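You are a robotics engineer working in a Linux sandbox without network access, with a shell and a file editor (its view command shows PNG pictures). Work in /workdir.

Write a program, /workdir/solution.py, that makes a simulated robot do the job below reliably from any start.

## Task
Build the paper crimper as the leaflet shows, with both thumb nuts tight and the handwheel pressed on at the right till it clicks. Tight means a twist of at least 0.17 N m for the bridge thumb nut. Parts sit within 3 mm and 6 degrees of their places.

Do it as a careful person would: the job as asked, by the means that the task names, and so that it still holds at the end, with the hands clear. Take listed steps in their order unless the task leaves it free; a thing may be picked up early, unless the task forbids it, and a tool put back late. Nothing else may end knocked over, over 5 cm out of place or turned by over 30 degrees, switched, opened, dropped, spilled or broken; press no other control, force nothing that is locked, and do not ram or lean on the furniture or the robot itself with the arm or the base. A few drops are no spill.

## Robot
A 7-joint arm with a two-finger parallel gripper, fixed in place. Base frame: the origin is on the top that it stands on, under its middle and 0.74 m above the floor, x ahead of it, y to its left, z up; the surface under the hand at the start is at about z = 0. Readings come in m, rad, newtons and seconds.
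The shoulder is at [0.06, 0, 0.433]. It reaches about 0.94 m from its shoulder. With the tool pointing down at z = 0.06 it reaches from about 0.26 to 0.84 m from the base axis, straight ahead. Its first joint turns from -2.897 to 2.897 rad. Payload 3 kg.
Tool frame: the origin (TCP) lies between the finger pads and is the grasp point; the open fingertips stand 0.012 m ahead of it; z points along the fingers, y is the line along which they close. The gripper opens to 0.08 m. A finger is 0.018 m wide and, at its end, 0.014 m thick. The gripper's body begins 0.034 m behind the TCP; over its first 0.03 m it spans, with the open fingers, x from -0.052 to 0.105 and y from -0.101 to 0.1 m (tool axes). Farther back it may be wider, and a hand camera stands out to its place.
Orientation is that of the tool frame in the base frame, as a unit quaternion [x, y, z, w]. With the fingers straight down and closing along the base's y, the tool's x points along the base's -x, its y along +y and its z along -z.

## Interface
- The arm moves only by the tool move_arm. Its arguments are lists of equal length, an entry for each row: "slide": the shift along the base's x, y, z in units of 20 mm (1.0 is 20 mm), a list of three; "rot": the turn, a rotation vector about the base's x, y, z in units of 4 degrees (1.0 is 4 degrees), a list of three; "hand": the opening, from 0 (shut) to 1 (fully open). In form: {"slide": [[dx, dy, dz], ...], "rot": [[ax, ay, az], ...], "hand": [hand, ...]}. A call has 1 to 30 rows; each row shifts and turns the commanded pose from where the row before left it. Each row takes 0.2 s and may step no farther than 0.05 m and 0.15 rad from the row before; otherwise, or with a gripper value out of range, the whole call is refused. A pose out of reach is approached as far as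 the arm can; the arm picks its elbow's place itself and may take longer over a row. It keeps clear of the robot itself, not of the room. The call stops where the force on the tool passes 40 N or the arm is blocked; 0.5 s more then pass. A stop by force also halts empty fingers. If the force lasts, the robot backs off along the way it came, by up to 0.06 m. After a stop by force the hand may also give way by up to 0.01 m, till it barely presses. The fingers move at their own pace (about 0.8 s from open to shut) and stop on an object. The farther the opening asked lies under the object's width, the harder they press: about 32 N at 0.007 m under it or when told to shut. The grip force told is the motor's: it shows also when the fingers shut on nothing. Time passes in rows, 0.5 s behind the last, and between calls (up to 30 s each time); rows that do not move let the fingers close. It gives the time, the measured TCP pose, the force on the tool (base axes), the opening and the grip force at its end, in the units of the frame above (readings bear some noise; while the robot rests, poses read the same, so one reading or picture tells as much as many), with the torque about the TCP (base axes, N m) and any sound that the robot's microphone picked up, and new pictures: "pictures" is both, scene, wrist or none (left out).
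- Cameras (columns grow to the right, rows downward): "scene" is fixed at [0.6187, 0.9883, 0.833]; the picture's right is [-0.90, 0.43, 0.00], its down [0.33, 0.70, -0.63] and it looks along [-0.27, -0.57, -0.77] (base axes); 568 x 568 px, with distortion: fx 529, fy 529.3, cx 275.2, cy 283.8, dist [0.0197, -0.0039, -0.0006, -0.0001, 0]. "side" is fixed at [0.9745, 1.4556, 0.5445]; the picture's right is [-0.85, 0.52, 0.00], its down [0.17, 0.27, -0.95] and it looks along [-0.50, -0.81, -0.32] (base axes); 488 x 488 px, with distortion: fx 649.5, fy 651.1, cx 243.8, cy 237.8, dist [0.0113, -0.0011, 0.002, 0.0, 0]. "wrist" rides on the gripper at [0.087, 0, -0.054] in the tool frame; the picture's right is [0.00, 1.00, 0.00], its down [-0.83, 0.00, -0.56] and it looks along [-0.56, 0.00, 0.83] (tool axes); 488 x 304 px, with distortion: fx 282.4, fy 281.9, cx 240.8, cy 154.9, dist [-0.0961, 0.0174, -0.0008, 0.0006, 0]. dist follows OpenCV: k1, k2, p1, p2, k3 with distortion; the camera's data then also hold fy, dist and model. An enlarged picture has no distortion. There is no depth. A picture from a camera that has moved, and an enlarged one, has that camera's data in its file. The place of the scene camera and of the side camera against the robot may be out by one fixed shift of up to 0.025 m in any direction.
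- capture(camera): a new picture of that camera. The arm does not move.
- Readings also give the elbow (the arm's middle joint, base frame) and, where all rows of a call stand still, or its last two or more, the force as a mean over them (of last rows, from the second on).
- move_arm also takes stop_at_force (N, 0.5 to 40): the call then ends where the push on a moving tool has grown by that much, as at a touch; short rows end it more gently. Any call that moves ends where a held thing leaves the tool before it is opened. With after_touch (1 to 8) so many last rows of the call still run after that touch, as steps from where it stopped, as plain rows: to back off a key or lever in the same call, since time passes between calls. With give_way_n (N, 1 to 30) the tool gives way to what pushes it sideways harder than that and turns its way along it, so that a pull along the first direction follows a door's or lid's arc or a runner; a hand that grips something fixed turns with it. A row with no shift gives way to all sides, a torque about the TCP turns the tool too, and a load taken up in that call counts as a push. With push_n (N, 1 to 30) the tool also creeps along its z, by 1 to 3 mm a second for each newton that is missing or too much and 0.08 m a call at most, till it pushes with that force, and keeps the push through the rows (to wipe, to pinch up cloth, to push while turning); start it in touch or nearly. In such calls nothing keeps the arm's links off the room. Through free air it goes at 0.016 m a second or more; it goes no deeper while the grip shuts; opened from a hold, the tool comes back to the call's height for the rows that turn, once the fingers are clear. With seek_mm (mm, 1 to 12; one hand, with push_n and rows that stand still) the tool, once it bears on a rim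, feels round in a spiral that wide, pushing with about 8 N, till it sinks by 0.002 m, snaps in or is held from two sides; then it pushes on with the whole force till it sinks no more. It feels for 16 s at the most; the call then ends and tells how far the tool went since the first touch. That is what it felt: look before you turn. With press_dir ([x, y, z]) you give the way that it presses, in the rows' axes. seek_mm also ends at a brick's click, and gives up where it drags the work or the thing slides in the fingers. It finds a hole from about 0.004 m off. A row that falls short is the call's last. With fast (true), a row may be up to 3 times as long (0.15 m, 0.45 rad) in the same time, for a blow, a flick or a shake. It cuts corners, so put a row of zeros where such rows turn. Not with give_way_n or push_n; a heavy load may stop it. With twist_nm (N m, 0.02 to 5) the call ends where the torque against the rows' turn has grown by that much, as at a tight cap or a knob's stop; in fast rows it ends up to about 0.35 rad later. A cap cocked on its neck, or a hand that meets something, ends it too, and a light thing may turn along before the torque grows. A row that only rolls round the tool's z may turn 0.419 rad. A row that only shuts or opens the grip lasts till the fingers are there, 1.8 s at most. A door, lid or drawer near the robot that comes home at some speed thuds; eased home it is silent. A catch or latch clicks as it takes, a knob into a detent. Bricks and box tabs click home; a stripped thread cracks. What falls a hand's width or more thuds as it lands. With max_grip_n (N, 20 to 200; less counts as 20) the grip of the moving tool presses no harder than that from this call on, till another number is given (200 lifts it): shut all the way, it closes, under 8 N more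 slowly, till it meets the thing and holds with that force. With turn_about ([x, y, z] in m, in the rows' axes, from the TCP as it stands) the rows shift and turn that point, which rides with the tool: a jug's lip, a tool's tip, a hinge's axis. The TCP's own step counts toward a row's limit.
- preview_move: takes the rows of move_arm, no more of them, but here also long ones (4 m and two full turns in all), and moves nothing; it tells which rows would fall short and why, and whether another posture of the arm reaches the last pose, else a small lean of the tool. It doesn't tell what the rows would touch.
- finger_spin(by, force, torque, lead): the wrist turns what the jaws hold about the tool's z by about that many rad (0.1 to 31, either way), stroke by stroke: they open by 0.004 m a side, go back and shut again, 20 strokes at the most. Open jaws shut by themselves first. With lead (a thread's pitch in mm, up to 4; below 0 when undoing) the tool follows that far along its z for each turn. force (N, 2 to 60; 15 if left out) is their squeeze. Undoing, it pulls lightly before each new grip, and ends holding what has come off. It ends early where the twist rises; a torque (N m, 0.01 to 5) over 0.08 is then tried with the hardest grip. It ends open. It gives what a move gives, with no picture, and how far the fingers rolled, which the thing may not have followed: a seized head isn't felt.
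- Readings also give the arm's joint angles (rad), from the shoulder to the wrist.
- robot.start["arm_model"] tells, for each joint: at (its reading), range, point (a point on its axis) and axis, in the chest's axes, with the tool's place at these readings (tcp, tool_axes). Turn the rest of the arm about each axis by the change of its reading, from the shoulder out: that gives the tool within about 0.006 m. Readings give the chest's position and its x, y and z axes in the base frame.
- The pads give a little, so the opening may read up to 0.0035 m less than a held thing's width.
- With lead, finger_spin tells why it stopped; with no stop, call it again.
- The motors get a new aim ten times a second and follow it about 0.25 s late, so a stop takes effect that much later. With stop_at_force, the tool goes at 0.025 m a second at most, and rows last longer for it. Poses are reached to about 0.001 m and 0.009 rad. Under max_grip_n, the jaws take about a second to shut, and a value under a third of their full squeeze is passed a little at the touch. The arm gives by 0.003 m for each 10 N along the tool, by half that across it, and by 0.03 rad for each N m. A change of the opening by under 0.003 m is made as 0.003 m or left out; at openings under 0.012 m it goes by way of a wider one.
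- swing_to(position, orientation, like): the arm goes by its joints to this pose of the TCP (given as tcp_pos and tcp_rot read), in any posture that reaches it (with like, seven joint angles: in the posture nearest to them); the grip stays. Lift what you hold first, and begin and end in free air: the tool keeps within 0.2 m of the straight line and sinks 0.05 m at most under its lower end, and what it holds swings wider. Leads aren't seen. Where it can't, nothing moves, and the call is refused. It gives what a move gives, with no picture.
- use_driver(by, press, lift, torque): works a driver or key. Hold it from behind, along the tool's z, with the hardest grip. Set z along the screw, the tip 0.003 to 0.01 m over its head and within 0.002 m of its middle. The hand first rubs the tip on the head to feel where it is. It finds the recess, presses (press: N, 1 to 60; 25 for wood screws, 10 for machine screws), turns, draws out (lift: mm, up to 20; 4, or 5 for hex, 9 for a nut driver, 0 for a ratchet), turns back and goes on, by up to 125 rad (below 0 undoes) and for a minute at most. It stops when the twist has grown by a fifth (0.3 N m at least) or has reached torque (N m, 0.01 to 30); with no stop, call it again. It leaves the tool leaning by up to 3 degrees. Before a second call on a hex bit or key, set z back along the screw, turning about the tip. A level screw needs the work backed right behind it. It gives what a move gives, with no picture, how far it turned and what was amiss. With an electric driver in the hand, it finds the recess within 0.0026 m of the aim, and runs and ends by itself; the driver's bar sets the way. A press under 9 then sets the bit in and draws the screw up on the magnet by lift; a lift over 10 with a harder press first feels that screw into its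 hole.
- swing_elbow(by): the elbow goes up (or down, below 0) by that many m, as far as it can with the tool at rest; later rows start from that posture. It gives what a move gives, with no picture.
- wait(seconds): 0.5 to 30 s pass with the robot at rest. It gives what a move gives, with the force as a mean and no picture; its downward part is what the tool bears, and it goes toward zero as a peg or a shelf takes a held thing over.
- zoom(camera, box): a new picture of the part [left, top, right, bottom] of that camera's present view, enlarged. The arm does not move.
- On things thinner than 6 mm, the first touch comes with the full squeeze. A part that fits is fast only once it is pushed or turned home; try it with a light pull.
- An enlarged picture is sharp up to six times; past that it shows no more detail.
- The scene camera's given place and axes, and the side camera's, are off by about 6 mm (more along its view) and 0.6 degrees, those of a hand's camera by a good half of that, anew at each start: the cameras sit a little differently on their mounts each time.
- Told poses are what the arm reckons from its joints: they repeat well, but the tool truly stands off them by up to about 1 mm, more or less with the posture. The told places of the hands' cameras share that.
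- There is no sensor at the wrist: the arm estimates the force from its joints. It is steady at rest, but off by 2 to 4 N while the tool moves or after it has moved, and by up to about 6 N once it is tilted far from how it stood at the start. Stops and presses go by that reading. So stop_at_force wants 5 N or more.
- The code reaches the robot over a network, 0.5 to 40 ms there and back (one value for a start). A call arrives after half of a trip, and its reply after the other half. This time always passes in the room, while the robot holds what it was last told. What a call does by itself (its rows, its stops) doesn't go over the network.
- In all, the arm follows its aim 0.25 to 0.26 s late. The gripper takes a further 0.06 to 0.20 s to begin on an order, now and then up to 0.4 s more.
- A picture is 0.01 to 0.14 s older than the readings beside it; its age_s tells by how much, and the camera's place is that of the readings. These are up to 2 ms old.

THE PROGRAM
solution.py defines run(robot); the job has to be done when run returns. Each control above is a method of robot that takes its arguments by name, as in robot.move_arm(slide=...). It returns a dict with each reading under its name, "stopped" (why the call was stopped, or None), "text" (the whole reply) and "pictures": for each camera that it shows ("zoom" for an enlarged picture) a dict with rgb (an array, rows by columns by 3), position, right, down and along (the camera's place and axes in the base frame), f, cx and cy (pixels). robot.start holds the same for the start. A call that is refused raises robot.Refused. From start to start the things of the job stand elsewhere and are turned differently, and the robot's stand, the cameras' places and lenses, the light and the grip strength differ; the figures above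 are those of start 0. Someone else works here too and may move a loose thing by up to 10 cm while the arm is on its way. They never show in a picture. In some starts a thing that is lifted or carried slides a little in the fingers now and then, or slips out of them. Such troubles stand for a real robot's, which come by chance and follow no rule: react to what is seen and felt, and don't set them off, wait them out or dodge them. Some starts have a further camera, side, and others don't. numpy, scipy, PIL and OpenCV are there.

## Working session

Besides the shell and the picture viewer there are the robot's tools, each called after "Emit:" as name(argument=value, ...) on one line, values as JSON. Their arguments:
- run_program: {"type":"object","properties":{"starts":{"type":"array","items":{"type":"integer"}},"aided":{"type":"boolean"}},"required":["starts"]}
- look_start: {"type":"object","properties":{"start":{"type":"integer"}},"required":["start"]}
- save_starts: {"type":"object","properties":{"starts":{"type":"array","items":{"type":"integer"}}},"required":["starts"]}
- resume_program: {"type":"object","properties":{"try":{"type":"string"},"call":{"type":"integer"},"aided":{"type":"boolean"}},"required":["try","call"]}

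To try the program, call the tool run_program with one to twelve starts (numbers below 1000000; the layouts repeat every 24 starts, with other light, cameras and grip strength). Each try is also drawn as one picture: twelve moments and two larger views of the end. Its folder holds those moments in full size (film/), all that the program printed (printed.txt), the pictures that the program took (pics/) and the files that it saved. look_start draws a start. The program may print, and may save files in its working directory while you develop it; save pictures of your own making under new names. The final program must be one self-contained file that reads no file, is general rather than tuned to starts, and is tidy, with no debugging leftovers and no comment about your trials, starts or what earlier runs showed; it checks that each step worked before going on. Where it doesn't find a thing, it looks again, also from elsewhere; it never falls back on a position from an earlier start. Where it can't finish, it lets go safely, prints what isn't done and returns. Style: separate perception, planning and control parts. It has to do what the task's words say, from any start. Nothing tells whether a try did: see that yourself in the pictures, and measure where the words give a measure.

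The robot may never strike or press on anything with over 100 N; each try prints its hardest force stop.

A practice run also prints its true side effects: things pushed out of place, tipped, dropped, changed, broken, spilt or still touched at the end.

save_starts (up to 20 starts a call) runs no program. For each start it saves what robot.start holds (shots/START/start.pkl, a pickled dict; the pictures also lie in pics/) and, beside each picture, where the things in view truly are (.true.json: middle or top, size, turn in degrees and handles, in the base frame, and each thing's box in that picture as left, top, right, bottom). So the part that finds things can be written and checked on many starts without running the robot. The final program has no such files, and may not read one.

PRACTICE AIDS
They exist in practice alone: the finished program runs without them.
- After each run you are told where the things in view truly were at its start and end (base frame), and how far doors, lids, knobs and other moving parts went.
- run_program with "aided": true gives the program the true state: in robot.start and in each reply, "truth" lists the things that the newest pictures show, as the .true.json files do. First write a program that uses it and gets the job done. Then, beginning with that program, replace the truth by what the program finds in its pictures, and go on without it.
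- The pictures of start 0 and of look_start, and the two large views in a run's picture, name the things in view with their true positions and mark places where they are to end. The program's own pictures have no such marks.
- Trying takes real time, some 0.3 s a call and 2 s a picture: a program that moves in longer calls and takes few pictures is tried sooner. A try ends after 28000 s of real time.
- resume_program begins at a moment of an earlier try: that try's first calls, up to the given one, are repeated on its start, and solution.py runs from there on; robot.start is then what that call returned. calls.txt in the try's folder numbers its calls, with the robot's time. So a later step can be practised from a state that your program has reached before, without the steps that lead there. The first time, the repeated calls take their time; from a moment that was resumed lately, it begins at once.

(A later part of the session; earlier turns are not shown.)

```bash
cd /workdir && cat src/c_vision.py src/d_search.py
```

```text
# ================================================================================================
# Perception: pictures, and models fitted to their edges
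# ================================================================================================

def logarithm(rgb):
    return np.log(np.asarray(rgb, np.float32) + 10)


def blue_mask(rgb):
    """The large blue areas of a picture: the mat."""
    logs = cv2.blur(logarithm(rgb), (3, 3))
    mask = ((logs[..., 2] - logs[..., 0] > 0.3) & (logs[..., 1] - logs[..., 0] > 0.1))
    mask = cv2.morphologyEx(mask.astype(np.uint8), cv2.MORPH_OPEN, np.ones((5, 5), np.uint8))
    _, labels, stats, _ = cv2.connectedComponentsWithStats(mask)
    areas = stats[1:, cv2.CC_STAT_AREA]
    return np.isin(labels, 1 + np.flatnonzero(areas > max(0.15 * areas.max(initial=0), 1500)))


class View:
    """A pinhole picture and its camera. The mat's colour serves as its white balance."""

    def __init__(self, rgb, camera, focal, centre, mat_colour):
        self.rgb, self.camera, self.mat_colour = rgb, camera, mat_colour
        self.focal, self.centre = focal, np.asarray(centre, float)
        self.size = np.array(rgb.shape[1::-1])

    @classmethod
    def of(cls, picture, correction, mat_colour):
        rgb, focal, cx, cy = picture["rgb"], picture["f"], picture["cx"], picture["cy"]
        if picture.get("dist") is not None:
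            lens = np.array([[focal, 0, cx], [0, picture.get("fy", focal), cy], [0, 0, 1]])
            ideal = np.array([[focal, 0, cx], [0, focal, cy], [0, 0, 1]])
            maps = cv2.initUndistortRectifyMap(lens, np.array(picture["dist"], float), None, ideal,
                                               rgb.shape[1::-1], cv2.CV_32FC1)
            rgb = cv2.remap(rgb, *maps, cv2.INTER_CUBIC, borderMode=cv2.BORDER_REPLICATE)
        return cls(rgb, camera_pose(picture) @ correction, focal, (cx, cy), mat_colour)

    @property
    def eye(self):
        return self.camera[:3, 3]

    @cached_property
    def tone(self):
        return cv2.GaussianBlur(16 * np.sqrt(self.rgb.astype(np.float32) + 12), (0, 0), 0.9)

    @cached_property
    def grain(self):
        steps = np.linalg.norm(self.tone[::3, 2:] - self.tone[::3, :-2], axis=2)
        return float(np.clip(np.median(steps), 1.3, 3.5))

    def project(self, points):
        """Pixels and depths."""
        local = (points - self.eye) @ self.camera[:3, :3]
        depths = np.maximum(local[..., 2:], 1e-3)
        return self.centre + self.focal * local[..., :2] / depths, depths[..., 0]

    def ground(self, pixels, height):
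        """Where the rays through these pixels meet a level plane."""
        rays = np.column_stack([(pixels - self.centre) / self.focal, np.ones(len(pixels))])
        rays = rays @ self.camera[:3, :3].T
        return self.eye + rays * ((height - self.eye[2]) / np.minimum(rays[:, 2], -0.02))[:, None]

    def shows(self, pixels, border=4):
        return ((pixels >= border) & (pixels <= self.size - 1 - border)).all(-1)

    def pixel_size(self, point):
        return float(self.project(point)[1]) / self.focal

    def shrunk(self, factor):
        if factor > 0.85:
            return self
        rgb = cv2.resize(self.rgb, None, fx=factor, fy=factor, interpolation=cv2.INTER_AREA)
        return View(rgb, self.camera, self.focal * factor, (self.centre + 0.5) * factor - 0.5,
                    self.mat_colour)

    def cropped(self, points, margin):
        """The part of the picture that shows these points and a margin (in m) around them."""
        pixels, depths = self.project(points)
        margin = margin * self.focal / max(depths.min(), 0.05)
        left, top = np.clip(pixels.min(0) - margin, 0, self.size - 16).astype(int)
        right, bottom = np.maximum(pixels.max(0) + margin, (left + 16, top + 16)).astype(int)
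        return View(self.rgb[top:bottom, left:right], self.camera, self.focal,
                    self.centre - (left, top), self.mat_colour)

    def sharpened(self, details):
        """This view, enlarged, with enlarged pictures of the same camera pasted in."""
        focal = np.median([detail.focal for detail in details])
        size = np.rint(self.size * focal / self.focal).astype(int)
        centre = (self.centre + 0.5) * focal / self.focal - 0.5
        canvas = np.zeros((size[1], size[0], 3), np.uint8)
        for view in (self, *details):
            scale = focal / view.focal
            warp = np.column_stack([scale * np.eye(2), centre - scale * view.centre])
            cv2.warpAffine(view.rgb, warp, tuple(map(int, size)), canvas, cv2.INTER_CUBIC,
                           cv2.BORDER_TRANSPARENT)
        return View(canvas, self.camera, focal, centre, self.mat_colour)

    def read(self, image, pixels):
        """An image's values at these pixels; zero outside the picture."""
        column, row = np.moveaxis(np.clip(np.rint(pixels), 0, self.size - 1).astype(int), -1, 0)
        return image[row, column] * self.shows(pixels, 0)

    @cached_property
    def colours(self):
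        """How well each pixel goes with each colour, from 0 to 1."""
        red, green, blue = cv2.split(cv2.blur(logarithm(self.rgb), (3, 3)) - self.mat_colour)
        light = (red + green + blue) / 3
        redness, yellowness = red - green - 0.3, green - blue - 0.33
        warmth = redness + yellowness
        plain = ramp(warmth, -0.5, -0.3) * ramp(warmth, 0.4, 0.22)
        return {"red": ramp(redness, 0.3, 0.5) * ramp(redness - yellowness, 0.1, 0.3),
                "pink": ramp(redness - yellowness, 0.1, 0.25) * ramp(warmth, 0, 0.15),
                "gold": ramp(yellowness, 0.2, 0.4) * ramp(redness - yellowness, 0.2, 0),
                "blue": ramp(warmth, -0.3, -0.45),
                "black": plain * ramp(light, 0.25, -0.2),
                "bright": plain * ramp(light, -0.7, -0.25)}

    @cached_property
    def edge_maps(self):
        """For each of eight directions, how strong an edge of that direction lies near a pixel."""
        across = cv2.Sobel(self.tone, cv2.CV_32F, 1, 0, scale=0.25)
        down = cv2.Sobel(self.tone, cv2.CV_32F, 0, 1, scale=0.25)
        xx, yy, xy = (across ** 2).sum(2), (down ** 2).sum(2), (across * down).sum(2)
        strength = np.maximum(np.hypot(xx - yy, 2 * xy) ** 0.5 - self.grain, 0)
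        strength /= strength + 6 + self.grain
        direction = np.arctan2(2 * xy, xx - yy) / 2
        return np.array([cv2.GaussianBlur(strength * np.cos(direction - k * np.pi / 8) ** 8,
                                          (0, 0), 0.8) for k in range(8)])

    def outline(self, body, placing):
        """The mask of the pixels that a body covers."""
        mask = np.zeros(self.rgb.shape[:2], np.uint8)
        for hull in body.hulls:
            pixels = np.clip(self.project(carry(placing, hull.points))[0], -1e4, 1e4)
            cv2.fillConvexPoly(mask, cv2.convexHull(np.rint(pixels * 16).astype(np.int32)), 1, shift=4)
        return mask

    def samples(self, shape, placing, blockers=()):
        """The edge points of a shape that can be seen: places, pixels and normals in the picture."""
        index = shape.visible(carry(inverse(placing), self.eye))
        points = carry(placing, shape.points[index])
        free = unhidden(points, self.eye, blockers)
        points, tangents = points[free], shape.tangents[index[free]] @ placing[:3, :3].T
        pixels = self.project(points)[0]
        along = unit(self.project(points + 1e-4 * tangents)[0] - pixels)
        return points, pixels, along[:, ::-1] * (1, -1)


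def unhidden(points, eye, blockers):
    """Which points no blocker (a body and its pose) hides from the eye."""
    free = np.ones(len(points), bool)
    for body, placing in blockers:
        back = inverse(placing)
        local, origin = carry(back, points), carry(back, eye)
        misses = np.linalg.norm(np.cross(unit(local - origin), body.middle - origin), axis=1)
        index = np.flatnonzero(free & (misses < body.radius))
        if len(index):
            free[index] = ~body.hides(local[index], origin)
    return free


def camera_pose(picture):
    return from_axes(picture["position"], picture["right"], picture["down"], picture["along"])


def edge_offsets(view, pixels, normals, reach):
    """How far along its normal each sample has an edge in the picture, and how clear that is."""
    steps = np.arange(-reach - 2, reach + 3.0)
    along = normals[:, ::-1] * (-1, 1)
    spots = (pixels[:, None, None] + steps[:, None, None] * normals[:, None, None]
             + spread(3, 1.5)[:, None] * along[:, None, None])
    spots = spots.astype(np.float32).reshape(len(pixels), -1, 2)
    tones = cv2.remap(view.tone, spots, None, cv2.INTER_LINEAR, borderMode=cv2.BORDER_REPLICATE)
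    tones = tones.reshape(len(pixels), len(steps), -1, 3).mean(2)
    slopes = np.linalg.norm(tones[:, 2:] - tones[:, :-2], axis=2)
    before, peak, after = slopes[:, :-2], slopes[:, 1:-1], slopes[:, 2:]
    offsets = steps[2:-2] + 0.5 * (before - after) / np.minimum(before - 2 * peak + after, -1e-6)
    is_edge = (peak >= before) & (peak > after) & (peak > 1.8 * view.grain)
    offsets = np.where(is_edge, offsets, 0)
    merit = is_edge * np.sqrt(peak) * np.exp(-0.5 * (offsets / (0.6 * reach)) ** 2)
    best = np.arange(len(pixels)), merit.argmax(1)
    return offsets[best], is_edge[best] * np.minimum(1, peak[best] / (6 * view.grain))


def stiffness(millimetres, degrees, axes=np.eye(4)):
    """The weight matrix of a pose that is known this well along and about the given axes."""
    deviations = np.concatenate([np.multiply(millimetres, MM), np.radians(degrees)])
    rotation = np.kron(np.eye(2), axes[:3, :3])
    return rotation @ np.diag(deviations ** -2.0) @ rotation.T


@dataclass
class Fit:
    pose: np.ndarray
    weight: np.ndarray     # what the pictures say about the pose, as a weight matrix
    support: float         # the share of the model's edges that the pictures confirm
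    colour: float          # the share of its outline that has the right colour
    spill: float           # the same for a band around the outline
    seen: float            # the share of its edges that is neither hidden nor out of the picture
    explained: float       # how much of the pictures' edges it accounts for

    @property
    def quality(self):
        contrast = max(self.colour - self.spill, 0) ** 2
        return (self.support + 0.4 * contrast * (1 - self.support)) * min(1.0, 0.2 + self.colour)


def best_of(kind, fits):
    """Of rival fits of one thing, the one that is borne out best and also explains the most."""
    most = max(found.explained for found in fits) + 1e-9
    return max(fits, key=lambda found: found.quality * (found.explained / most) ** 0.5
               + 0.06 * (kind.tilt(found.pose) < 25))


def evidence(view, kind, placing, blockers, slack):
    """The weight matrix and the pull that a picture's edges put on a model's pose."""
    points, pixels, normals = view.samples(kind.shape, placing, blockers)
    inside = view.shows(pixels)
    if inside.sum() < 10:
        return np.zeros((6, 6)), np.zeros(6)
    points, pixels, normals = points[inside], pixels[inside], normals[inside]
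    pixel = view.pixel_size(points.mean(0))
    reach = int(np.clip(np.ceil(slack / pixel), 2, 24))
    offsets, clarity = edge_offsets(view, pixels, normals, reach)
    rates = np.column_stack([normals * view.focal, -((pixels - view.centre) * normals).sum(1)])
    rates = (rates / view.project(points)[1][:, None]) @ view.camera[:3, :3].T
    # Blur makes a thing look a little bigger or smaller than it is: a seventh unknown.
    outward = pixels - pixels.mean(0)
    swelling = (outward * normals).sum(1) / np.linalg.norm(outward, axis=1).mean()
    rates = np.column_stack([rates, np.cross(points - placing[:3, 3], rates), swelling])
    blur = np.hypot(0.3, 0.1 * MM / pixel) + 0.25 * (reach - 2)
    trust = clarity / (1 + (offsets / (0.3 * reach)) ** 2) * 40 / max(len(points), 200) / blur ** 2
    weight, pull = rates.T @ (rates * trust[:, None]), rates.T @ (trust * offsets)
    shared = weight[:6, 6] / (weight[6, 6] + blur ** -2)
    return weight[:6, :6] - np.outer(shared, weight[6, :6]), pull[:6] - shared * pull[6]


def fit(views, kind, guess, prior, blockers=(), expected=None, slack=2.5 * MM):
    """Moves a model onto the edges in the pictures, from a guess that is off by up to slack."""
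    expected = guess if expected is None else expected
    placing = guess
    for share in (1, 0.8, 0.6, 0.45, 0.3, 0.2, 0.1, 0, 0, 0):
        weight, pull = map(sum, zip(*[evidence(view, kind, placing, blockers, share * slack)
                                      for view in views]))
        pull = pull - prior @ difference(expected, placing)
        placing = nudged(placing, np.linalg.solve(weight + prior, pull))
    return Fit(placing, weight, *agreement(views, kind, placing, blockers))


def agreement(views, kind, placing, blockers=()):
    """How well the pictures agree with a model at a pose: the measures of a Fit."""
    results = []
    for view in views:
        view = view.cropped(carry(placing, kind.shape.corners), 12 * MM)
        _, pixels, normals = view.samples(kind.shape, placing, blockers)
        inside = view.shows(pixels)
        if inside.sum() < 10:
            continue
        pixel = view.pixel_size(carry(placing, kind.shape.middle))
        near = max(0.8, 0.3 * MM / pixel)
        offsets, clarity = edge_offsets(view, pixels[inside], normals[inside], int(near) + 2)
        support = np.sqrt(clarity) * ramp(np.abs(offsets), 1.5 * near, 0.75 * near)
        edges = pixels[inside] + offsets[:, None] * normals[inside]
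        cells = np.unique(np.floor(edges * pixel / (2 * MM)), axis=0, return_inverse=True)[1].ravel()
        explained = np.zeros(len(cells))
        np.maximum.at(explained, cells, support)
        outline = view.outline(kind.shape, placing)
        band = np.ones((2 * int(1 + MM / pixel) + 1,) * 2, np.uint8)
        core = np.argwhere(cv2.erode(outline, band))[::5, ::-1]
        ring = np.argwhere(cv2.dilate(outline, band, iterations=2) > cv2.dilate(outline, band))[::5, ::-1]
        depth = pixel * view.focal - kind.shape.radius / 2
        shares = []
        for area in (core, ring):
            local = np.column_stack([(area - view.centre) / view.focal, np.ones(len(area))]) * depth
            area = area[unhidden(carry(view.camera, local), view.eye, blockers)]
            shares.append(view.read(view.colours[kind.colour], area).sum() / max(len(area), 1))
        total = len(kind.shape.visible(carry(inverse(placing), view.eye)))
        results.append((support.mean(), *shares, inside.sum() / total, explained.sum()))
    if not results:
        return 0.0, 0.0, 0.0, 0.0, 0.0
    results = np.array(results)
    return *np.average(results[:, :3], axis=0, weights=results[:, 3]), results[:, 3].max(), results[:, 4].sum()


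# ================================================================================================
< truncated lines 286-309 >
... filling = filling[unhidden(filling, view.eye, blockers)]
        tint = view.read(colour, view.project(filling + shifts[:, None])[0])
        scores[row] = edges * (0.2 + tint.sum(1) / max(len(filling), 1))
    return scores


def search_step(kind):
    return float(np.clip(kind.shape.radius / 9, 1.8 * MM, 4.5 * MM))


def lying(kind, up, yaw, floor):
    """The pose of a kind that rests on a level floor with its middle over the origin."""
    tipping = pose(turn=(np.pi, 0, 0)) if up[2] < -0.99 else pose(
        turn=unit(np.cross(up, UP)) * np.arccos(np.clip(up[2], -1, 1)))
    placing = turned(UP, yaw) @ tipping
    middle = carry(placing, kind.shape.middle)
    return shifted(placing, (-middle[0], -middle[1], floor + kind.depth(up)))


def ways_to_lie(kind, rests, floor):
    placings = []
    for up in rests:
        span = 180 if any(np.allclose(twin[:3, :3] @ up, up) for twin in kind.twins) else 360
        count = np.radians(span) * kind.shape.radius / (1.6 * search_step(kind))
        if kind.spindle is not None and abs(kind.spindle @ up) > 0.9:
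            count = 1
        level = floor + (kind.stand / 2 if up is kind.rests[0] else 0)
        placings += [lying(kind, up, yaw, level)
                     for yaw in np.linspace(0, span, int(np.ceil(count)), endpoint=False)]
    return placings


def straightened(kind, placing, degrees=2.5):
    """The same pose without the spin that a round thing doesn't show, and level if nearly so."""
    if kind.spindle is not None:
        across = np.cross(UP, placing[:3, :3] @ kind.spindle)
        if np.linalg.norm(across) > 0.07:
            across = placing[:3, :3].T @ across * (1 if kind.spindle[0] else -1)
            placing = placing @ pose(turn=kind.spindle * np.arctan2(
                np.cross(AXIS_Y, across) @ kind.spindle, across[1]))
    up = placing[:3, :3] @ np.round(placing[2, :3])
    if up[2] / max(np.linalg.norm(up), 1e-9) > np.cos(np.radians(degrees)) and np.linalg.norm(up) < 1.1:
        placing = about_middle(kind, placing, np.cross(up, UP))
    return placing


def best_guesses(kind, candidates, places):
    """From scored poses, the best few orientations at each of the best few places."""
    groups = []
    for _, placing in sorted(candidates, key=lambda candidate: -candidate[0]):
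        middle = carry(placing, kind.shape.middle)
        group = next((group for group in groups if np.linalg.norm(
            carry(group[0], kind.shape.middle) - middle) < 0.8 * kind.shape.radius), None)
        if group is None:
            groups += [[placing]] if len(groups) < places else []
        elif len(group) < 4 and all(kind.mismatch(placing, other)[1] > 28 for other in group):
            group.append(placing)
    return groups


def promising(view, kind, spots, known):
    """The spots that have the kind's colour, with edges of crossing directions around them."""
    size = max(int(kind.shape.radius / view.pixel_size(spots.mean(0))), 3)
    pixels = view.project(spots)[0]
    tint = view.read(cv2.blur(view.colours[kind.colour] * ~known, (size, size)), pixels)
    busy = np.array([view.read(cv2.blur(edges * ~known, (2 * size, 2 * size)), pixels)
                     for edges in view.edge_maps])
    crossing = np.minimum(busy, np.maximum(np.roll(busy, 3, 0), np.roll(busy, 4, 0))).max(0)
    merit = ramp(tint, 0.12, 0.45) * crossing
    best = np.argsort(-merit)[:7000]
    return spots[best[merit[best] > 0.001]]


def search(view, kind, spots, blockers=(), places=1, floor=MAT_TOP, rests=None):
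    """Fits of a kind that lies with its middle near one of the spots, the best first."""
    step = search_step(kind)
    placings = ways_to_lie(kind, rests or kind.rests, floor)
    height = carry(placings[0], kind.shape.middle)[2]
    spots = np.column_stack([spots, np.full(len(spots), height)])
    spots = spots[view.shows(view.project(spots)[0], 0)]
    if not len(spots):
        return []
    view = view.cropped(spots, kind.shape.radius + 0.02)
    coarse = view.shrunk(2.2 * view.pixel_size(spots.mean(0)) / step)
    known = np.zeros(coarse.rgb.shape[:2], bool)
    for body, placing in blockers if floor == MAT_TOP else ():
        known |= cv2.dilate(coarse.outline(body, placing), None) > 0
    spots = promising(coarse, kind, spots, known)
    cell = 0.3 * np.linalg.norm(view.eye - spots.mean(0)) if len(spots) else 1
    cells = np.floor((spots - spots.min(0, initial=9)) / cell) @ (1, 1000, 0)
    candidates = []
    for number in np.unique(cells):
        group = spots[cells == number] * (1, 1, 0)
        centre = group.mean(0)
        here = [shifted(placing, centre) for placing in placings]
        scores = sweep(coarse, kind, here, group - centre, known=known)
        best = scores.argmax(0)
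        for column in np.argsort(-scores.max(0))[:150]:
            candidates.append((scores[best[column], column], shifted(placings[best[column]], group[column])))
        for row, column in enumerate(scores.argmax(1)):
            candidates.append((scores[row, column], shifted(placings[row], group[column])))
    prior = stiffness((15, 15, 4), (5, 5, 20))
    groups = [[fit([view], kind, guess, prior, blockers, slack=1.5 * step) for guess in group]
              for group in best_guesses(kind, candidates, places)]
    fits = [max(group, key=lambda found: found.quality + 0.1 * (kind.tilt(found.pose) < 25))
            for group in groups]
    return sorted(fits, key=lambda found: -found.quality)


def refit(views, kind, placings, shifts, prior, blockers):
    """The best fit that starts from the first placing, or from another placing and a shift."""
    middle = carry(placings[0], kind.shape.middle)
    step = max(search_step(kind) / 2, 1.2 * MM)
    views = [view.cropped(carry(placings[0], kind.shape.corners), 0.03) for view in views]
    scores = sum(sweep(view.shrunk(2.2 * view.pixel_size(middle) / step), kind, placings, shifts, blockers)
                 for view in views)
    guesses = [placings[0]]
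    for row, column in zip(*np.unravel_index(np.argsort(-scores, axis=None)[:200], scores.shape)):
        guess = shifted(placings[row], shifts[column])
        if len(guesses) < 6 and not any(kind.matches(guess, other) for other in guesses):
            guesses.append(guess)
    fits = [fit(views, kind, guess, prior, blockers, slack=1.5 * step) for guess in guesses]
    return max(fits, key=lambda found: found.quality + 0.02 * (found is fits[0]))


def about_middle(kind, placing, turn):
    middle = carry(placing, kind.shape.middle)
    return pose(middle, turn) @ pose(-middle) @ placing


def refit_loose(views, kind, guess, floors, blockers):
    """The fit of a thing near the guess: at rest on one of the floors, unless it is clearly not."""
    angle = min(12, 0.25 / kind.shape.radius)
    turns = [(0, 0, 0)] + [np.radians(angle) * count * axis
                           for axis in np.eye(3) for count in (1, -1, 2.3, -2.3)]
    placings = [about_middle(kind, guess, turn) for turn in turns]
    steps = spread(6 * MM, 1.5 * MM)
    free = refit(views, kind, placings, grid(steps, steps, steps), stiffness((9, 9, 4), (6, 6, 15)), blockers)
    level = straightened(kind, free.pose, 15)
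    ray = carry(level, kind.shape.middle) - views[-1].eye
    rises = level[2, 3] - kind.depth(level[2, :3]) - np.array(floors)
    resting = [fit(views, kind, shifted(level, -rise * ray / min(ray[2], -0.05)),
                   stiffness((3, 3, 0.2), (0.2, 0.2, 5)), blockers) for rise in rises]
    sunk = free.pose[2, 3] - kind.depth(free.pose[2, :3]) < min(floors) - 3 * MM
    return max(resting + [free] * (not sunk), key=lambda found: found.quality - 0.07 * (found is free))


def reversals(views, kind, found, floors, blockers):
    """The fit of a thing turned end for end, if it is of a kind that looks much the same so."""
    waist = at_mm(*kind.waist)
    guess = found.pose @ waist @ HALF_TURN @ inverse(waist)
    return [refit_loose(views, kind, guess, floors, blockers)] if kind in (DRIVE_ROLLER, WHEEL) else []


def identify(view, kind, guess, floors, blockers):
    """The fit of a thing that lies near the guess, whichever way up and whichever way round."""
    spots, guesses = spots_around(carry(guess, kind.shape.middle), 0.022, kind), [guess]
    for up in kind.rests:
        guesses += [found.pose for found in search(view, kind, spots, blockers, rests=[up])
                    if not any(kind.matches(found.pose, other) for other in guesses)]
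    fits = [refit_loose([view], kind, placing, floors, blockers) for placing in guesses]
    return best_of(kind, fits + reversals([view], kind, best_of(kind, fits), floors, blockers))


def refit_held(view, kind, tool, in_hand, blockers):
    """The fit of a held thing, which may have sagged between the pads, or been pushed along them.

    One picture tells little of depth, so a shift other than downward needs strong evidence."""
    placings = [tool @ turned(AXIS_Y, pitch) @ in_hand for pitch in sorted(spread(28, 4), key=abs)]
    steps = spread(14 * MM, MM)
    closing = tool[:3, 1]
    level = unit(np.cross(UP, closing))
    axes = from_axes(tool[:3, 3], level, closing, np.cross(level, closing))
    still = fit([view], kind, placings[0], stiffness((0.15, 0.6, 0.3), (0.5, 0.5, 0.5), axes), blockers)
    sagged = refit([view], kind, placings, np.outer(steps, axes[:3, 2]),
                   stiffness((0.15, 0.6, 3), (0.7, 3, 0.7), axes), blockers)
    pushed = refit([view], kind, placings, grid(steps, [0], steps) @ axes[:3, :3].T,
                   stiffness((2, 0.6, 2), (0.7, 3, 0.7), axes), blockers)
    return max([(still, 0), (sagged, 0.06), (pushed, 0.2)], key=lambda pair: pair[0].quality - pair[1])[0]


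def refit_frame(view, kind, guess, prior, blockers, slack):
    first = fit([view], kind, guess, prior, blockers, slack=slack)
    return fit([view], kind, first.pose, prior, blockers, guess, 1.2 * MM)


def catch_frame(view, guess, blockers):
    """The fit of the bare frame in the picture of a camera that isn't calibrated yet."""
    placings = [guess @ turned(UP, yaw) for yaw in (0, -3, 3)]
    steps = spread(0.02, 2 * MM)
    shifts = grid(steps, steps, [0]) @ view.camera[:3, :3].T
    rough = refit([view], FRAME, placings, shifts, stiffness((8, 8, 8), (0.7, 0.7, 2)), blockers)
    return refit_frame(view, FRAME, rough.pose, stiffness((8, 8, 8), (2, 2, 2)), blockers, 2.5 * MM)


def refit_seated(view, step, frame, blockers):
    """The fit of a part that is in its seat, or on the last stretch of its way there."""
    way = frame[:3, :3] @ step.way[-1] * MM
    shifts = np.linspace(0 * way, way, int(np.linalg.norm(way) / MM))
    seat, prior = frame @ step.seat, stiffness((1, 1, 2), (2, 2, 2), frame)
    short = refit([view], step.kind, [seat], shifts, prior, blockers)
    home = fit([view], step.kind, seat, stiffness((0.5, 0.5, 0.3), (1, 1, 1), frame), blockers)
    return short if short.quality > home.quality + 0.12 else home


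def calibrate(sightings, things, camera_prior, wobble):
    """A camera's correction and the things' poses that explain best what it has seen.

    sightings are (view, number of the thing, fit), things are (pose, prior), and wobble is how
    much, in m and rad, the camera's told pose errs from one picture to the next."""
    weight = block_diag(camera_prior, *[prior for _, prior in things])
    pull = np.zeros(len(weight))
    for view, number, found in sightings:
        axes, arm = view.camera[:3, :3], found.pose[:3, 3] - view.eye
        lever = np.block([[axes, np.cross(axes.T, arm).T], [np.zeros((3, 3)), axes]])
        doubt = inverse(found.weight + np.eye(6)) + lever @ np.diag(np.repeat(wobble, 3) ** 2) @ lever.T
        rates = np.zeros((6, len(weight)))
        rates[:, :6] = -lever
        rates[:, 6 * number + 6:6 * number + 12] = np.eye(6)
        weight += rates.T @ inverse(doubt) @ rates
        pull += rates.T @ inverse(doubt) @ difference(things[number][0], found.pose)
    correction, *changes = np.linalg.solve(weight, pull).reshape(-1, 6)
    poses = [nudged(placing, change) for (placing, _), change in zip(things, changes)]
    return pose(correction[:3], correction[3:]), poses


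def calibrate_on_frame(shots, frame):
    """The wrist camera's correction and the frame's pose, from views and their blockers."""
    fits = [catch_frame(view, frame, blockers) for view, blockers in shots]
    for again in (True, False):
        enough = max(0.5, 0.85 * max(found.support for found in fits))
        sightings = [(view, 0, found) for (view, _), found in zip(shots, fits) if found.support > enough]
        if len(sightings) < 3:
            raise Setback("the frame isn't seen from enough sides")
        correction, (placing,) = calibrate(sightings, [(frame, stiffness((20, 20, 1), (0.2, 0.2, 5)))],
                                           stiffness((3, 3, 3), (0.5, 0.5, 0.5)), (0.3 * MM, 1e-3))
        for number, (view, blockers) in enumerate(shots * again):
            expected = view.camera @ inverse(view.camera @ correction) @ placing
            found = refit_frame(view, FRAME, expected, stiffness((4, 4, 4), (1, 1, 1)), blockers, 2 * MM)
            fits[number] = max(fits[number], found, key=lambda found: found.support)
    return correction, placing


def spots_around(place, radius, kind):
    steps = spread(radius, search_step(kind))
    offsets = grid(steps, steps)
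    return place[:2] + offsets[np.linalg.norm(offsets, axis=1) <= radius]


def spots_on(mat, margin, step):
    """Places on the mat and within a margin around it."""
    local = grid(spread(MAT_HALF[0] + margin, step), spread(MAT_HALF[1] + margin, step), [0])
    return carry(mat, local)[:, :2]


def find_mat(view):
    pixels = np.argwhere(blue_mask(view.rgb))[:, ::-1]
    if len(pixels) < 3000:
        return None
    centre, sides, angle = cv2.minAreaRect(view.ground(pixels, MAT_TOP)[:, :2].astype(np.float32))
    guess = pose((*centre, 0)) @ turned(UP, angle + 90 * (sides[1] > sides[0]))
    return fit([view], MAT, guess, stiffness((50, 50, 0.02), (0.01, 0.01, 5)), slack=0.04).pose


def find_leaflet(view, mat):
    """The leaflet's pose beside one of the mat's long sides, or None."""
    pink = cv2.GaussianBlur(view.colours["pink"], (0, 0), 0.005 / view.pixel_size(mat[:3, 3]))
    around = np.array([(0, 0), (0, 0.05), (-0.05, 0.015), (0.05, 0.015)])
    spots = LEAFLET_PATCHES[:, None] + around
    spots = carry(LEAFLET_FACE, np.concatenate([spots, np.zeros((*spots.shape[:2], 1))], axis=2))
    shifts = grid(spread(0.3, 0.007), 0.33 + spread(0.17, 0.007), [0])
    best = (2.5, None)
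    for side, yaw in itertools.product((mat, mat @ HALF_TURN), spread(36, 3)):
        points = carry(side, carry(turned(UP, yaw), spots) + shifts[:, None, None])
        values = view.read(pink, view.project(points)[0])
        scores = (values[..., 0] - values[..., 1:].mean(2)).sum(1)
        if scores.max() > best[0]:
            best = scores.max(), side @ pose(shifts[scores.argmax()]) @ turned(UP, yaw)
    return best[1]
```

```bash
cd /workdir && sed -n 1,28p src/d_search.py; cat src/e_world.py src/g_control.py
```

```text
# ================================================================================================
# Perception: searching pictures for things
# ================================================================================================

def sweep(view, kind, placings, shifts, blockers=(), known=None):
    """Scores each placing at each shift by the edges and the colour that it would meet."""
    maps, colour = view.edge_maps, view.colours[kind.colour]
    if known is not None:
        maps, colour = np.where(known, 0.15, maps), np.where(known, 0.4, colour)
    maps = np.pad(maps, ((0, 0), (1, 1), (1, 1)), constant_values=0.1)
    scores = np.zeros((len(placings), len(shifts)))
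    for row, placing in enumerate(placings):
        points, _, normals = view.samples(kind.shape, placing, blockers)
        if len(points) < 20:
            continue
        chosen = np.linspace(0, len(points) - 1, min(len(points), 110)).astype(int)
        channels = np.rint(np.arctan2(*normals[chosen].T[::-1]) * 8 / np.pi).astype(int) % 8
        pixels = view.project(points[chosen] + shifts[:, None])[0]
        pixels = np.clip(np.rint(pixels) + 1, 0, view.size + 1).astype(int)
        members = np.eye(8)[channels]
        counts = members.sum(0)
        means = maps[channels, pixels[..., 1], pixels[..., 0]] @ members / np.maximum(counts, 1)
        edges = np.exp(np.log(means + 0.05) @ (counts ** 0.7) / (counts ** 0.7).sum())
        filling = carry(placing, kind.shape.filling)
        filling = filling[unhidden(filling, view.eye, blockers)]
        tint = view.read(colour, view.project(filling + shifts[:, None])[0])
        scores[row] = edges * (0.2 + tint.sum(1) / max(len(filling), 1))
    return scores
# ================================================================================================
# Perception: the cameras, and what is known of the bench
# ================================================================================================

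class Eyes:
    """The cameras, with what has been learnt of their mounts and colours."""

    def __init__(self, robot, tool):
        self.robot = robot
        self.lenses = robot.start["pictures"]
        self.corrections = {name: np.eye(4) for name in self.lenses}
        self.mat_colours = {}
        self.told_mount = inverse(tool) @ camera_pose(self.lenses["wrist"])

    @property
    def mount(self):
        """The wrist camera in the tool frame."""
        return self.told_mount @ self.corrections["wrist"]

    def whole(self, name):
        picture = self.robot.capture(camera=name)["pictures"][name]
        if name not in self.mat_colours:
            mask = blue_mask(picture["rgb"])
            if mask.sum() < 3000:
                raise Setback(f"the {name} camera doesn't see the mat")
            self.mat_colours[name] = np.median(logarithm(picture["rgb"])[mask], axis=0)
        return View.of(picture, self.corrections[name], self.mat_colours[name])

    def enlarged(self, name, corner, far_corner):
        size = np.array(self.lenses[name]["rgb"].shape[1::-1])
        half = np.clip((far_corner - corner) / 2, size / 12, size / 2)
        middle = np.clip((corner + far_corner) / 2, half, size - half)
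        box = [int(value) for value in (*(middle - half), *(middle + half))]
        picture = self.robot.zoom(camera=name, box=box)["pictures"]["zoom"]
        return View.of(picture, self.corrections[name], self.mat_colours[name])

    def close_up(self, tool, points, margin):
        """The wrist camera's picture of these points and a margin (in m) around them."""
        lens = self.lenses["wrist"]
        whole = View(lens["rgb"], tool @ self.mount, lens["f"], (lens["cx"], lens["cy"]), None)
        pixels, depths = whole.project(points)
        margins = margin * whole.focal / np.maximum(depths, 0.05)[:, None]
        return self.enlarged("wrist", *np.clip([(pixels - margins).min(0), (pixels + margins).max(0)],
                                               0, whole.size))

    def mosaic(self, name, whole, points):
        """A fixed camera's picture, sharpened by enlarged tiles wherever it shows the points."""
        side = 0.4 * whole.size[0]
        pixels = whole.project(points)[0]
        pixels = pixels[whole.shows(pixels, 0)]
        tiles = []
        while len(pixels) > 0.01 * len(points) and len(tiles) < 8:
            starts = np.linspace(0, whole.size[0] - side, 13)
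            corners = grid(starts, starts)
            inside = (np.abs(pixels - corners[:, None] - side / 2) < side / 2 - 3).all(2)
            best = (inside @ (1 / np.maximum(inside.sum(0), 1))).argmax()
            tiles.append(self.enlarged(name, corners[best], corners[best] + side))
            pixels = pixels[~inside[best]]
        return whole.sharpened(tiles) if tiles else whole


@dataclass(eq=False)
class Thing:
    kind: Kind
    pose: np.ndarray
    quality: float = 1.0      # how sure it is that the thing is there
    doubt: float = 0.0        # how far its place may be off

    @property
    def middle(self):
        return carry(self.pose, self.kind.shape.middle)

    @property
    def corners(self):
        return carry(self.pose, self.kind.shape.corners)

    def overlaps(self, other):
        mine, theirs = (thing.kind.boxes.placed(thing.pose) for thing in (self, other))
        return min(mine.distances(other.middle).min(), theirs.distances(self.middle).min()) < 2 * MM


class World:
    """Where the things on the bench are, as far as the cameras have shown it."""

    def __init__(self):
        self.mat = self.leaflet = self.frame = None
        self.done = 0                 # how many of the steps are done
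        self.loose = []
        self.ruled_out = []           # what a close look showed not to be there
        self.stray = None             # the place from which a part has gone, till it is looked for
        self.bare = np.zeros((0, 3))  # places on the mat, with the radius that is free around them

    def things(self, apart_from=None):
        return [thing for thing in (self.frame, *self.loose) if thing not in (None, apart_from)]

    def blockers(self, apart_from=None):
        """What can hide things from a camera."""
        fixed = [(PLINTH_BODY, np.eye(4)), (RAIL_BODY, self.mat), (LEAFLET_BODY, self.leaflet)]
        return ([(body, placing) for body, placing in fixed if placing is not None]
                + [(thing.kind.shape, thing.pose) for thing in self.things(apart_from)])

    def obstacles(self, apart_from=None):
        """What the hand has to keep clear of, beside the mat and the table."""
        boxes = PLINTH_BOXES + (RAIL_BOXES.grown(2 * MM) + SURROUNDINGS).placed(self.mat)
        boxes += (LEAFLET_STRIP.placed(self.mat) if self.leaflet is None
                  else LEAFLET_BOXES.grown(12 * MM).placed(self.leaflet))
        for thing in self.things(apart_from):
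            boxes += thing.kind.boxes.grown(thing.doubt).placed(thing.pose)
        return boxes

    @contextmanager
    def without(self, things):
        """Leaves these loose things out for a while, to plan as if they were gone."""
        loose, self.loose = self.loose, [thing for thing in self.loose if thing not in things]
        try:
            yield
        finally:
            self.loose = loose

    def neighbours(self, thing, radius):
        """The other loose things near a thing, the nearest first."""
        distances = {other: np.linalg.norm(other.middle - thing.middle) for other in self.loose}
        return [other for other in sorted(self.loose, key=distances.get)
                if other is not thing and distances[other] < radius]

    def steps_left(self, kind):
        return [step for step in STEPS[self.done:] if step.kind is kind]

    def leads(self, kind):
        """Where things of this kind seem to be, the likeliest first."""
        return sorted((thing for thing in self.loose if thing.kind is kind),
                      key=lambda thing: -thing.quality)

    def rule_out(self, thing):
        self.loose.remove(thing)
        self.ruled_out.append(thing)
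        self.stray = thing.middle

    def note_step_done(self):
        self.done += 1
        self.frame.kind = assembly(self.done)
        self.loose = [thing for thing in self.loose if self.steps_left(thing.kind)]

    def off_mat(self, place):
        return (np.abs(carry(inverse(self.mat), place)[:2]) - MAT_HALF).max()

    def floors(self, thing):
        """The heights on which a thing may rest where it is."""
        if self.frame.kind.boxes.placed(self.frame.pose).distances(thing.middle * (1, 1, 0.01)).min() < 0.01:
            return [MAT_TOP, MAT_TOP + FRAME_FLOOR]
        outside = self.off_mat(thing.middle)
        on_mat = sorted({MAT_TOP, MAT_TOP + thing.kind.stand})
        return [0.0] * int(outside > -0.012) + on_mat * int(outside < 0.012)

    def likelihood(self, kind, placing):
        """Parts are mostly on the mat, and mostly upright."""
        return ((1 - 0.3 * ramp(self.off_mat(placing[:3, 3]), 0.03, 0.12))
                * (1 - 0.15 * (kind.tilt(placing) > 25)))

    def read_bench(self, view):
        """Finds the mat and the leaflet in a fixed camera's picture."""
        mat = find_mat(view)
        if mat is None:
            raise Setback("the mat isn't seen")
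        self.leaflet = find_leaflet(view, mat)
        behind = np.zeros(3) if self.leaflet is None else self.leaflet[:3, 3]
        self.mat = mat if carry(inverse(mat), behind)[1] > 0 else mat @ HALF_TURN

    def read_frame(self, view, spots, doubt):
        """Searches a picture for the frame, and tells whether it is there."""
        kind = assembly(self.done)
        fits = [found for found in search(view, kind, spots, places=2) if found.support > 0.4]
        if fits:
            found = fits[0].pose
            place = view.ground(view.project(found[None, :3, 3])[0], MAT_TOP)[0]
            level = pose(place) @ turned(UP, heading(found[:3, 0]))
            self.frame = Thing(kind, level, doubt=doubt)
        return bool(fits)

    def read_parts(self, view, kind, spots, floor=MAT_TOP):
        """Searches a picture for loose parts of a kind."""
        wanted = len(self.steps_left(kind))
        fits = search(view, kind, spots, self.blockers(), wanted + 2, floor)
        leads = [Thing(kind, found.pose, found.quality * self.likelihood(kind, found.pose), 3 * MM)
                 for found in fits]
        for lead in sorted(leads, key=lambda thing: -thing.quality):
            known = self.things() + [thing for thing in self.ruled_out if thing.kind is kind]
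            enough = 0.3 if len(self.leads(kind)) < wanted else 0.7
            if lead.quality > enough and not any(map(lead.overlaps, known)):
                self.loose.append(lead)

    def read_all_parts(self, view):
        """Searches a fixed camera's picture anew for all the parts that are still wanted."""
        self.loose, self.stray = [], None
        for kind in filter(self.steps_left, PART_KINDS):
            self.read_parts(view, kind, spots_on(self.mat, 0.1, search_step(kind)))

    def read_bare_places(self, view):
        cell = 4 * MM
        local = grid(spread(MAT_HALF[0] + cell, cell), spread(MAT_HALF[1] + cell, cell), [MAT_TOP])
        points = carry(self.mat, local)
        blue = view.read(view.colours["blue"], view.project(points)[0]) > 0.3
        blue = blue.astype(np.uint8).reshape(len(np.unique(local[:, 0])), -1)
        room = cv2.distanceTransform(cv2.medianBlur(blue, 3), cv2.DIST_L2, 5).ravel() * cell
        self.bare = np.column_stack([points[:, :2], room])[room > 0.02][::3]


# ================================================================================================
# Control: the arm
# ================================================================================================

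class Arm:
    """Moves the arm and keeps its latest readings."""

    def __init__(self, robot):
        self.robot = robot
        self.asked = FULL_OPENING
        self.heard = ""           # the sounds since they were last forgotten
        self.read(robot.start)

    def read(self, reply):
        self.tool = pose(reply["tcp_pos"], Rotation.from_quat(reply["tcp_rot"]).as_rotvec())
        self.joints = np.array(reply["joint angles"])
        self.opening, self.squeeze = reply["gripper_width"], reply["grasp_force"]
        self.force = np.array(reply["ft_force"])
        self.stopped = reply["stopped"]
        self.heard += str(reply.get("heard") or "")

    def rows(self, steps):
        return {"slide": (steps[:, :3] / 0.02).tolist(),
                "rot": (steps[:, 3:] / np.radians(4)).tolist(),
                "hand": [self.asked / FULL_OPENING] * len(steps)}

    def steps_through(self, poses):
        poses = np.array([self.tool, *poses])
        return difference(poses[:-1], poses[1:])

    def move(self, steps, **options):
        """Makes these steps, a row for each. Tells whether nothing stopped it."""
        try:
            self.read(self.robot.move_arm(**self.rows(steps), pictures="none", **options))
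        except self.robot.Refused as refusal:
            raise Setback(f"a move was refused: {refusal}") from refusal
        return not self.stopped

    def can_reach(self, *poses):
        return "fall short" not in self.robot.preview_move(**self.rows(self.steps_through(poses)))["text"]

    def swing(self, tool, joints):
        """Goes by the joints to this pose and posture. Tells whether the robot agreed to."""
        orientation = Rotation.from_matrix(tool[:3, :3]).as_quat()
        try:
            self.read(self.robot.swing_to(position=tool[:3, 3].tolist(), like=joints.tolist(),
                                          orientation=orientation.tolist()))
        except self.robot.Refused:
            return False
        return True

    def follow(self, poses, **options):
        """Goes through these poses, a row for each. Tells whether nothing stopped it."""
        while poses:
            count = int(np.ceil(len(poses) / np.ceil(len(poses) / 27)))
            rows = (between(self.tool, poses[0], 0.049, 0.149) + poses[1:count])[:30]
            if not self.move(self.steps_through(rows), **options):
                return False
            poses = poses[count:]
        return True

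    def glide(self, *stations, step=0.012, **options):
        """Goes straight through these poses."""
        legs = zip((self.tool, *stations), stations)
        return self.follow([tool for leg in legs for tool in between(*leg, step, 0.06)], **options)

    def settle(self, goal):
        """Takes out what is left between the tool and a pose that it has come to."""
        distance, angle = apart(self.tool, goal)
        there = distance < 0.25 * MM and angle < 0.3
        return there or self.follow(between(self.tool, goal, 0.01, 0.05) + [goal])

    def spin(self, angle, twist):
        """Screws in what stands between the jaws. Tells whether it met this twist on the way."""
        lead = THREAD_PITCH / MM
        self.read(self.robot.finger_spin(by=angle, force=60, torque=twist, lead=lead))
        return "torque asked for" in str(self.stopped)

    def push(self, shift, **options):
        """Shifts the aim in small steps, whether or not the tool can follow."""
        count = int(np.linalg.norm(shift) / (1.5 * MM)) + 1
        return self.move(np.tile([*shift / count, 0, 0, 0], (count, 1)), **options)

    def seek(self, direction):
        """Feels round for an opening with what the tool holds, and lets it sink in gently."""
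        self.move(np.zeros((3, 6)), push_n=10, seek_mm=4, press_dir=direction.tolist())

    def grip(self, opening):
        self.asked = min(opening, FULL_OPENING)
        for _ in range(3):
            before = self.opening
            self.move(np.zeros((2, 6)))
            there = abs(self.opening - self.asked) < 1.5 * MM or not opening and self.squeeze > 20
            if there or abs(self.opening - before) < 0.5 * MM:
                break


class Pilot:
    """Takes the hand, and what it holds, along the planner's routes."""

    def __init__(self, arm, world, planner):
        self.arm, self.world, self.planner = arm, world, planner
        self.held = None          # the thing in the jaws, with its pose in the tool frame
        self.width = None         # how wide that thing is between the jaws

    def boxes(self):
        hand = hand_boxes(max(self.arm.opening, self.arm.asked))
        return hand if self.held is None else hand + self.held.kind.boxes.placed(self.held.pose)

    def check(self, arrived=True):
        """After a move: is the held part still there, and was the way free?"""
        if self.held is not None and ("left the tool" in str(self.arm.stopped)
                                      or self.arm.opening < self.width - 6 * MM):
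            name, self.held = self.held.kind.name, None
            self.world.stray = self.arm.tool[:3, 3]
            self.arm.grip(self.width + PLAY)
            raise Setback(f"the {name} has left the jaws")
        if not arrived:
            self.world.stray = self.arm.tool[:3, 3]
            self.planner.least_height = min(max(self.planner.least_height, self.arm.tool[2, 3]) + 0.06, 0.35)
            raise Setback("the arm has met something")

    def try_travel(self, goal):
        """Goes to this pose if there is a clear way, and tells whether there was."""
        route = self.planner.route(self.arm.joints, goal, self.boxes())
        if route is None:
            return False
        self.check(self.arm.follow(route.rise))
        for tool, joints in route.swings:
            before = self.arm.tool, self.arm.joints
            if not self.arm.swing(tool, joints):
                return False
            self.check()
            if self.arm.stopped:
                self.arm.swing(*before)
                self.check(arrived=False)
        self.check(self.arm.follow(route.fall + route.fall[-1:]))
        return apart(self.arm.tool, goal)[0] < 5 * MM

    def travel(self, *goals):
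        """Goes to the first of these poses that it can get to."""
        if not any(map(self.try_travel, goals[:10])):
            self.rise()
            raise Setback("there is no clear way")

    def rise(self):
        """Takes the hand a little way up, out of a tight place."""
        self.arm.glide(shifted(self.arm.tool, UP * 0.03), stop_at_force=15)

    def retreat(self):
        """Draws the empty hand back along its fingers."""
        self.check(self.arm.glide(self.arm.tool @ pose((0, 0, -0.04))))
```

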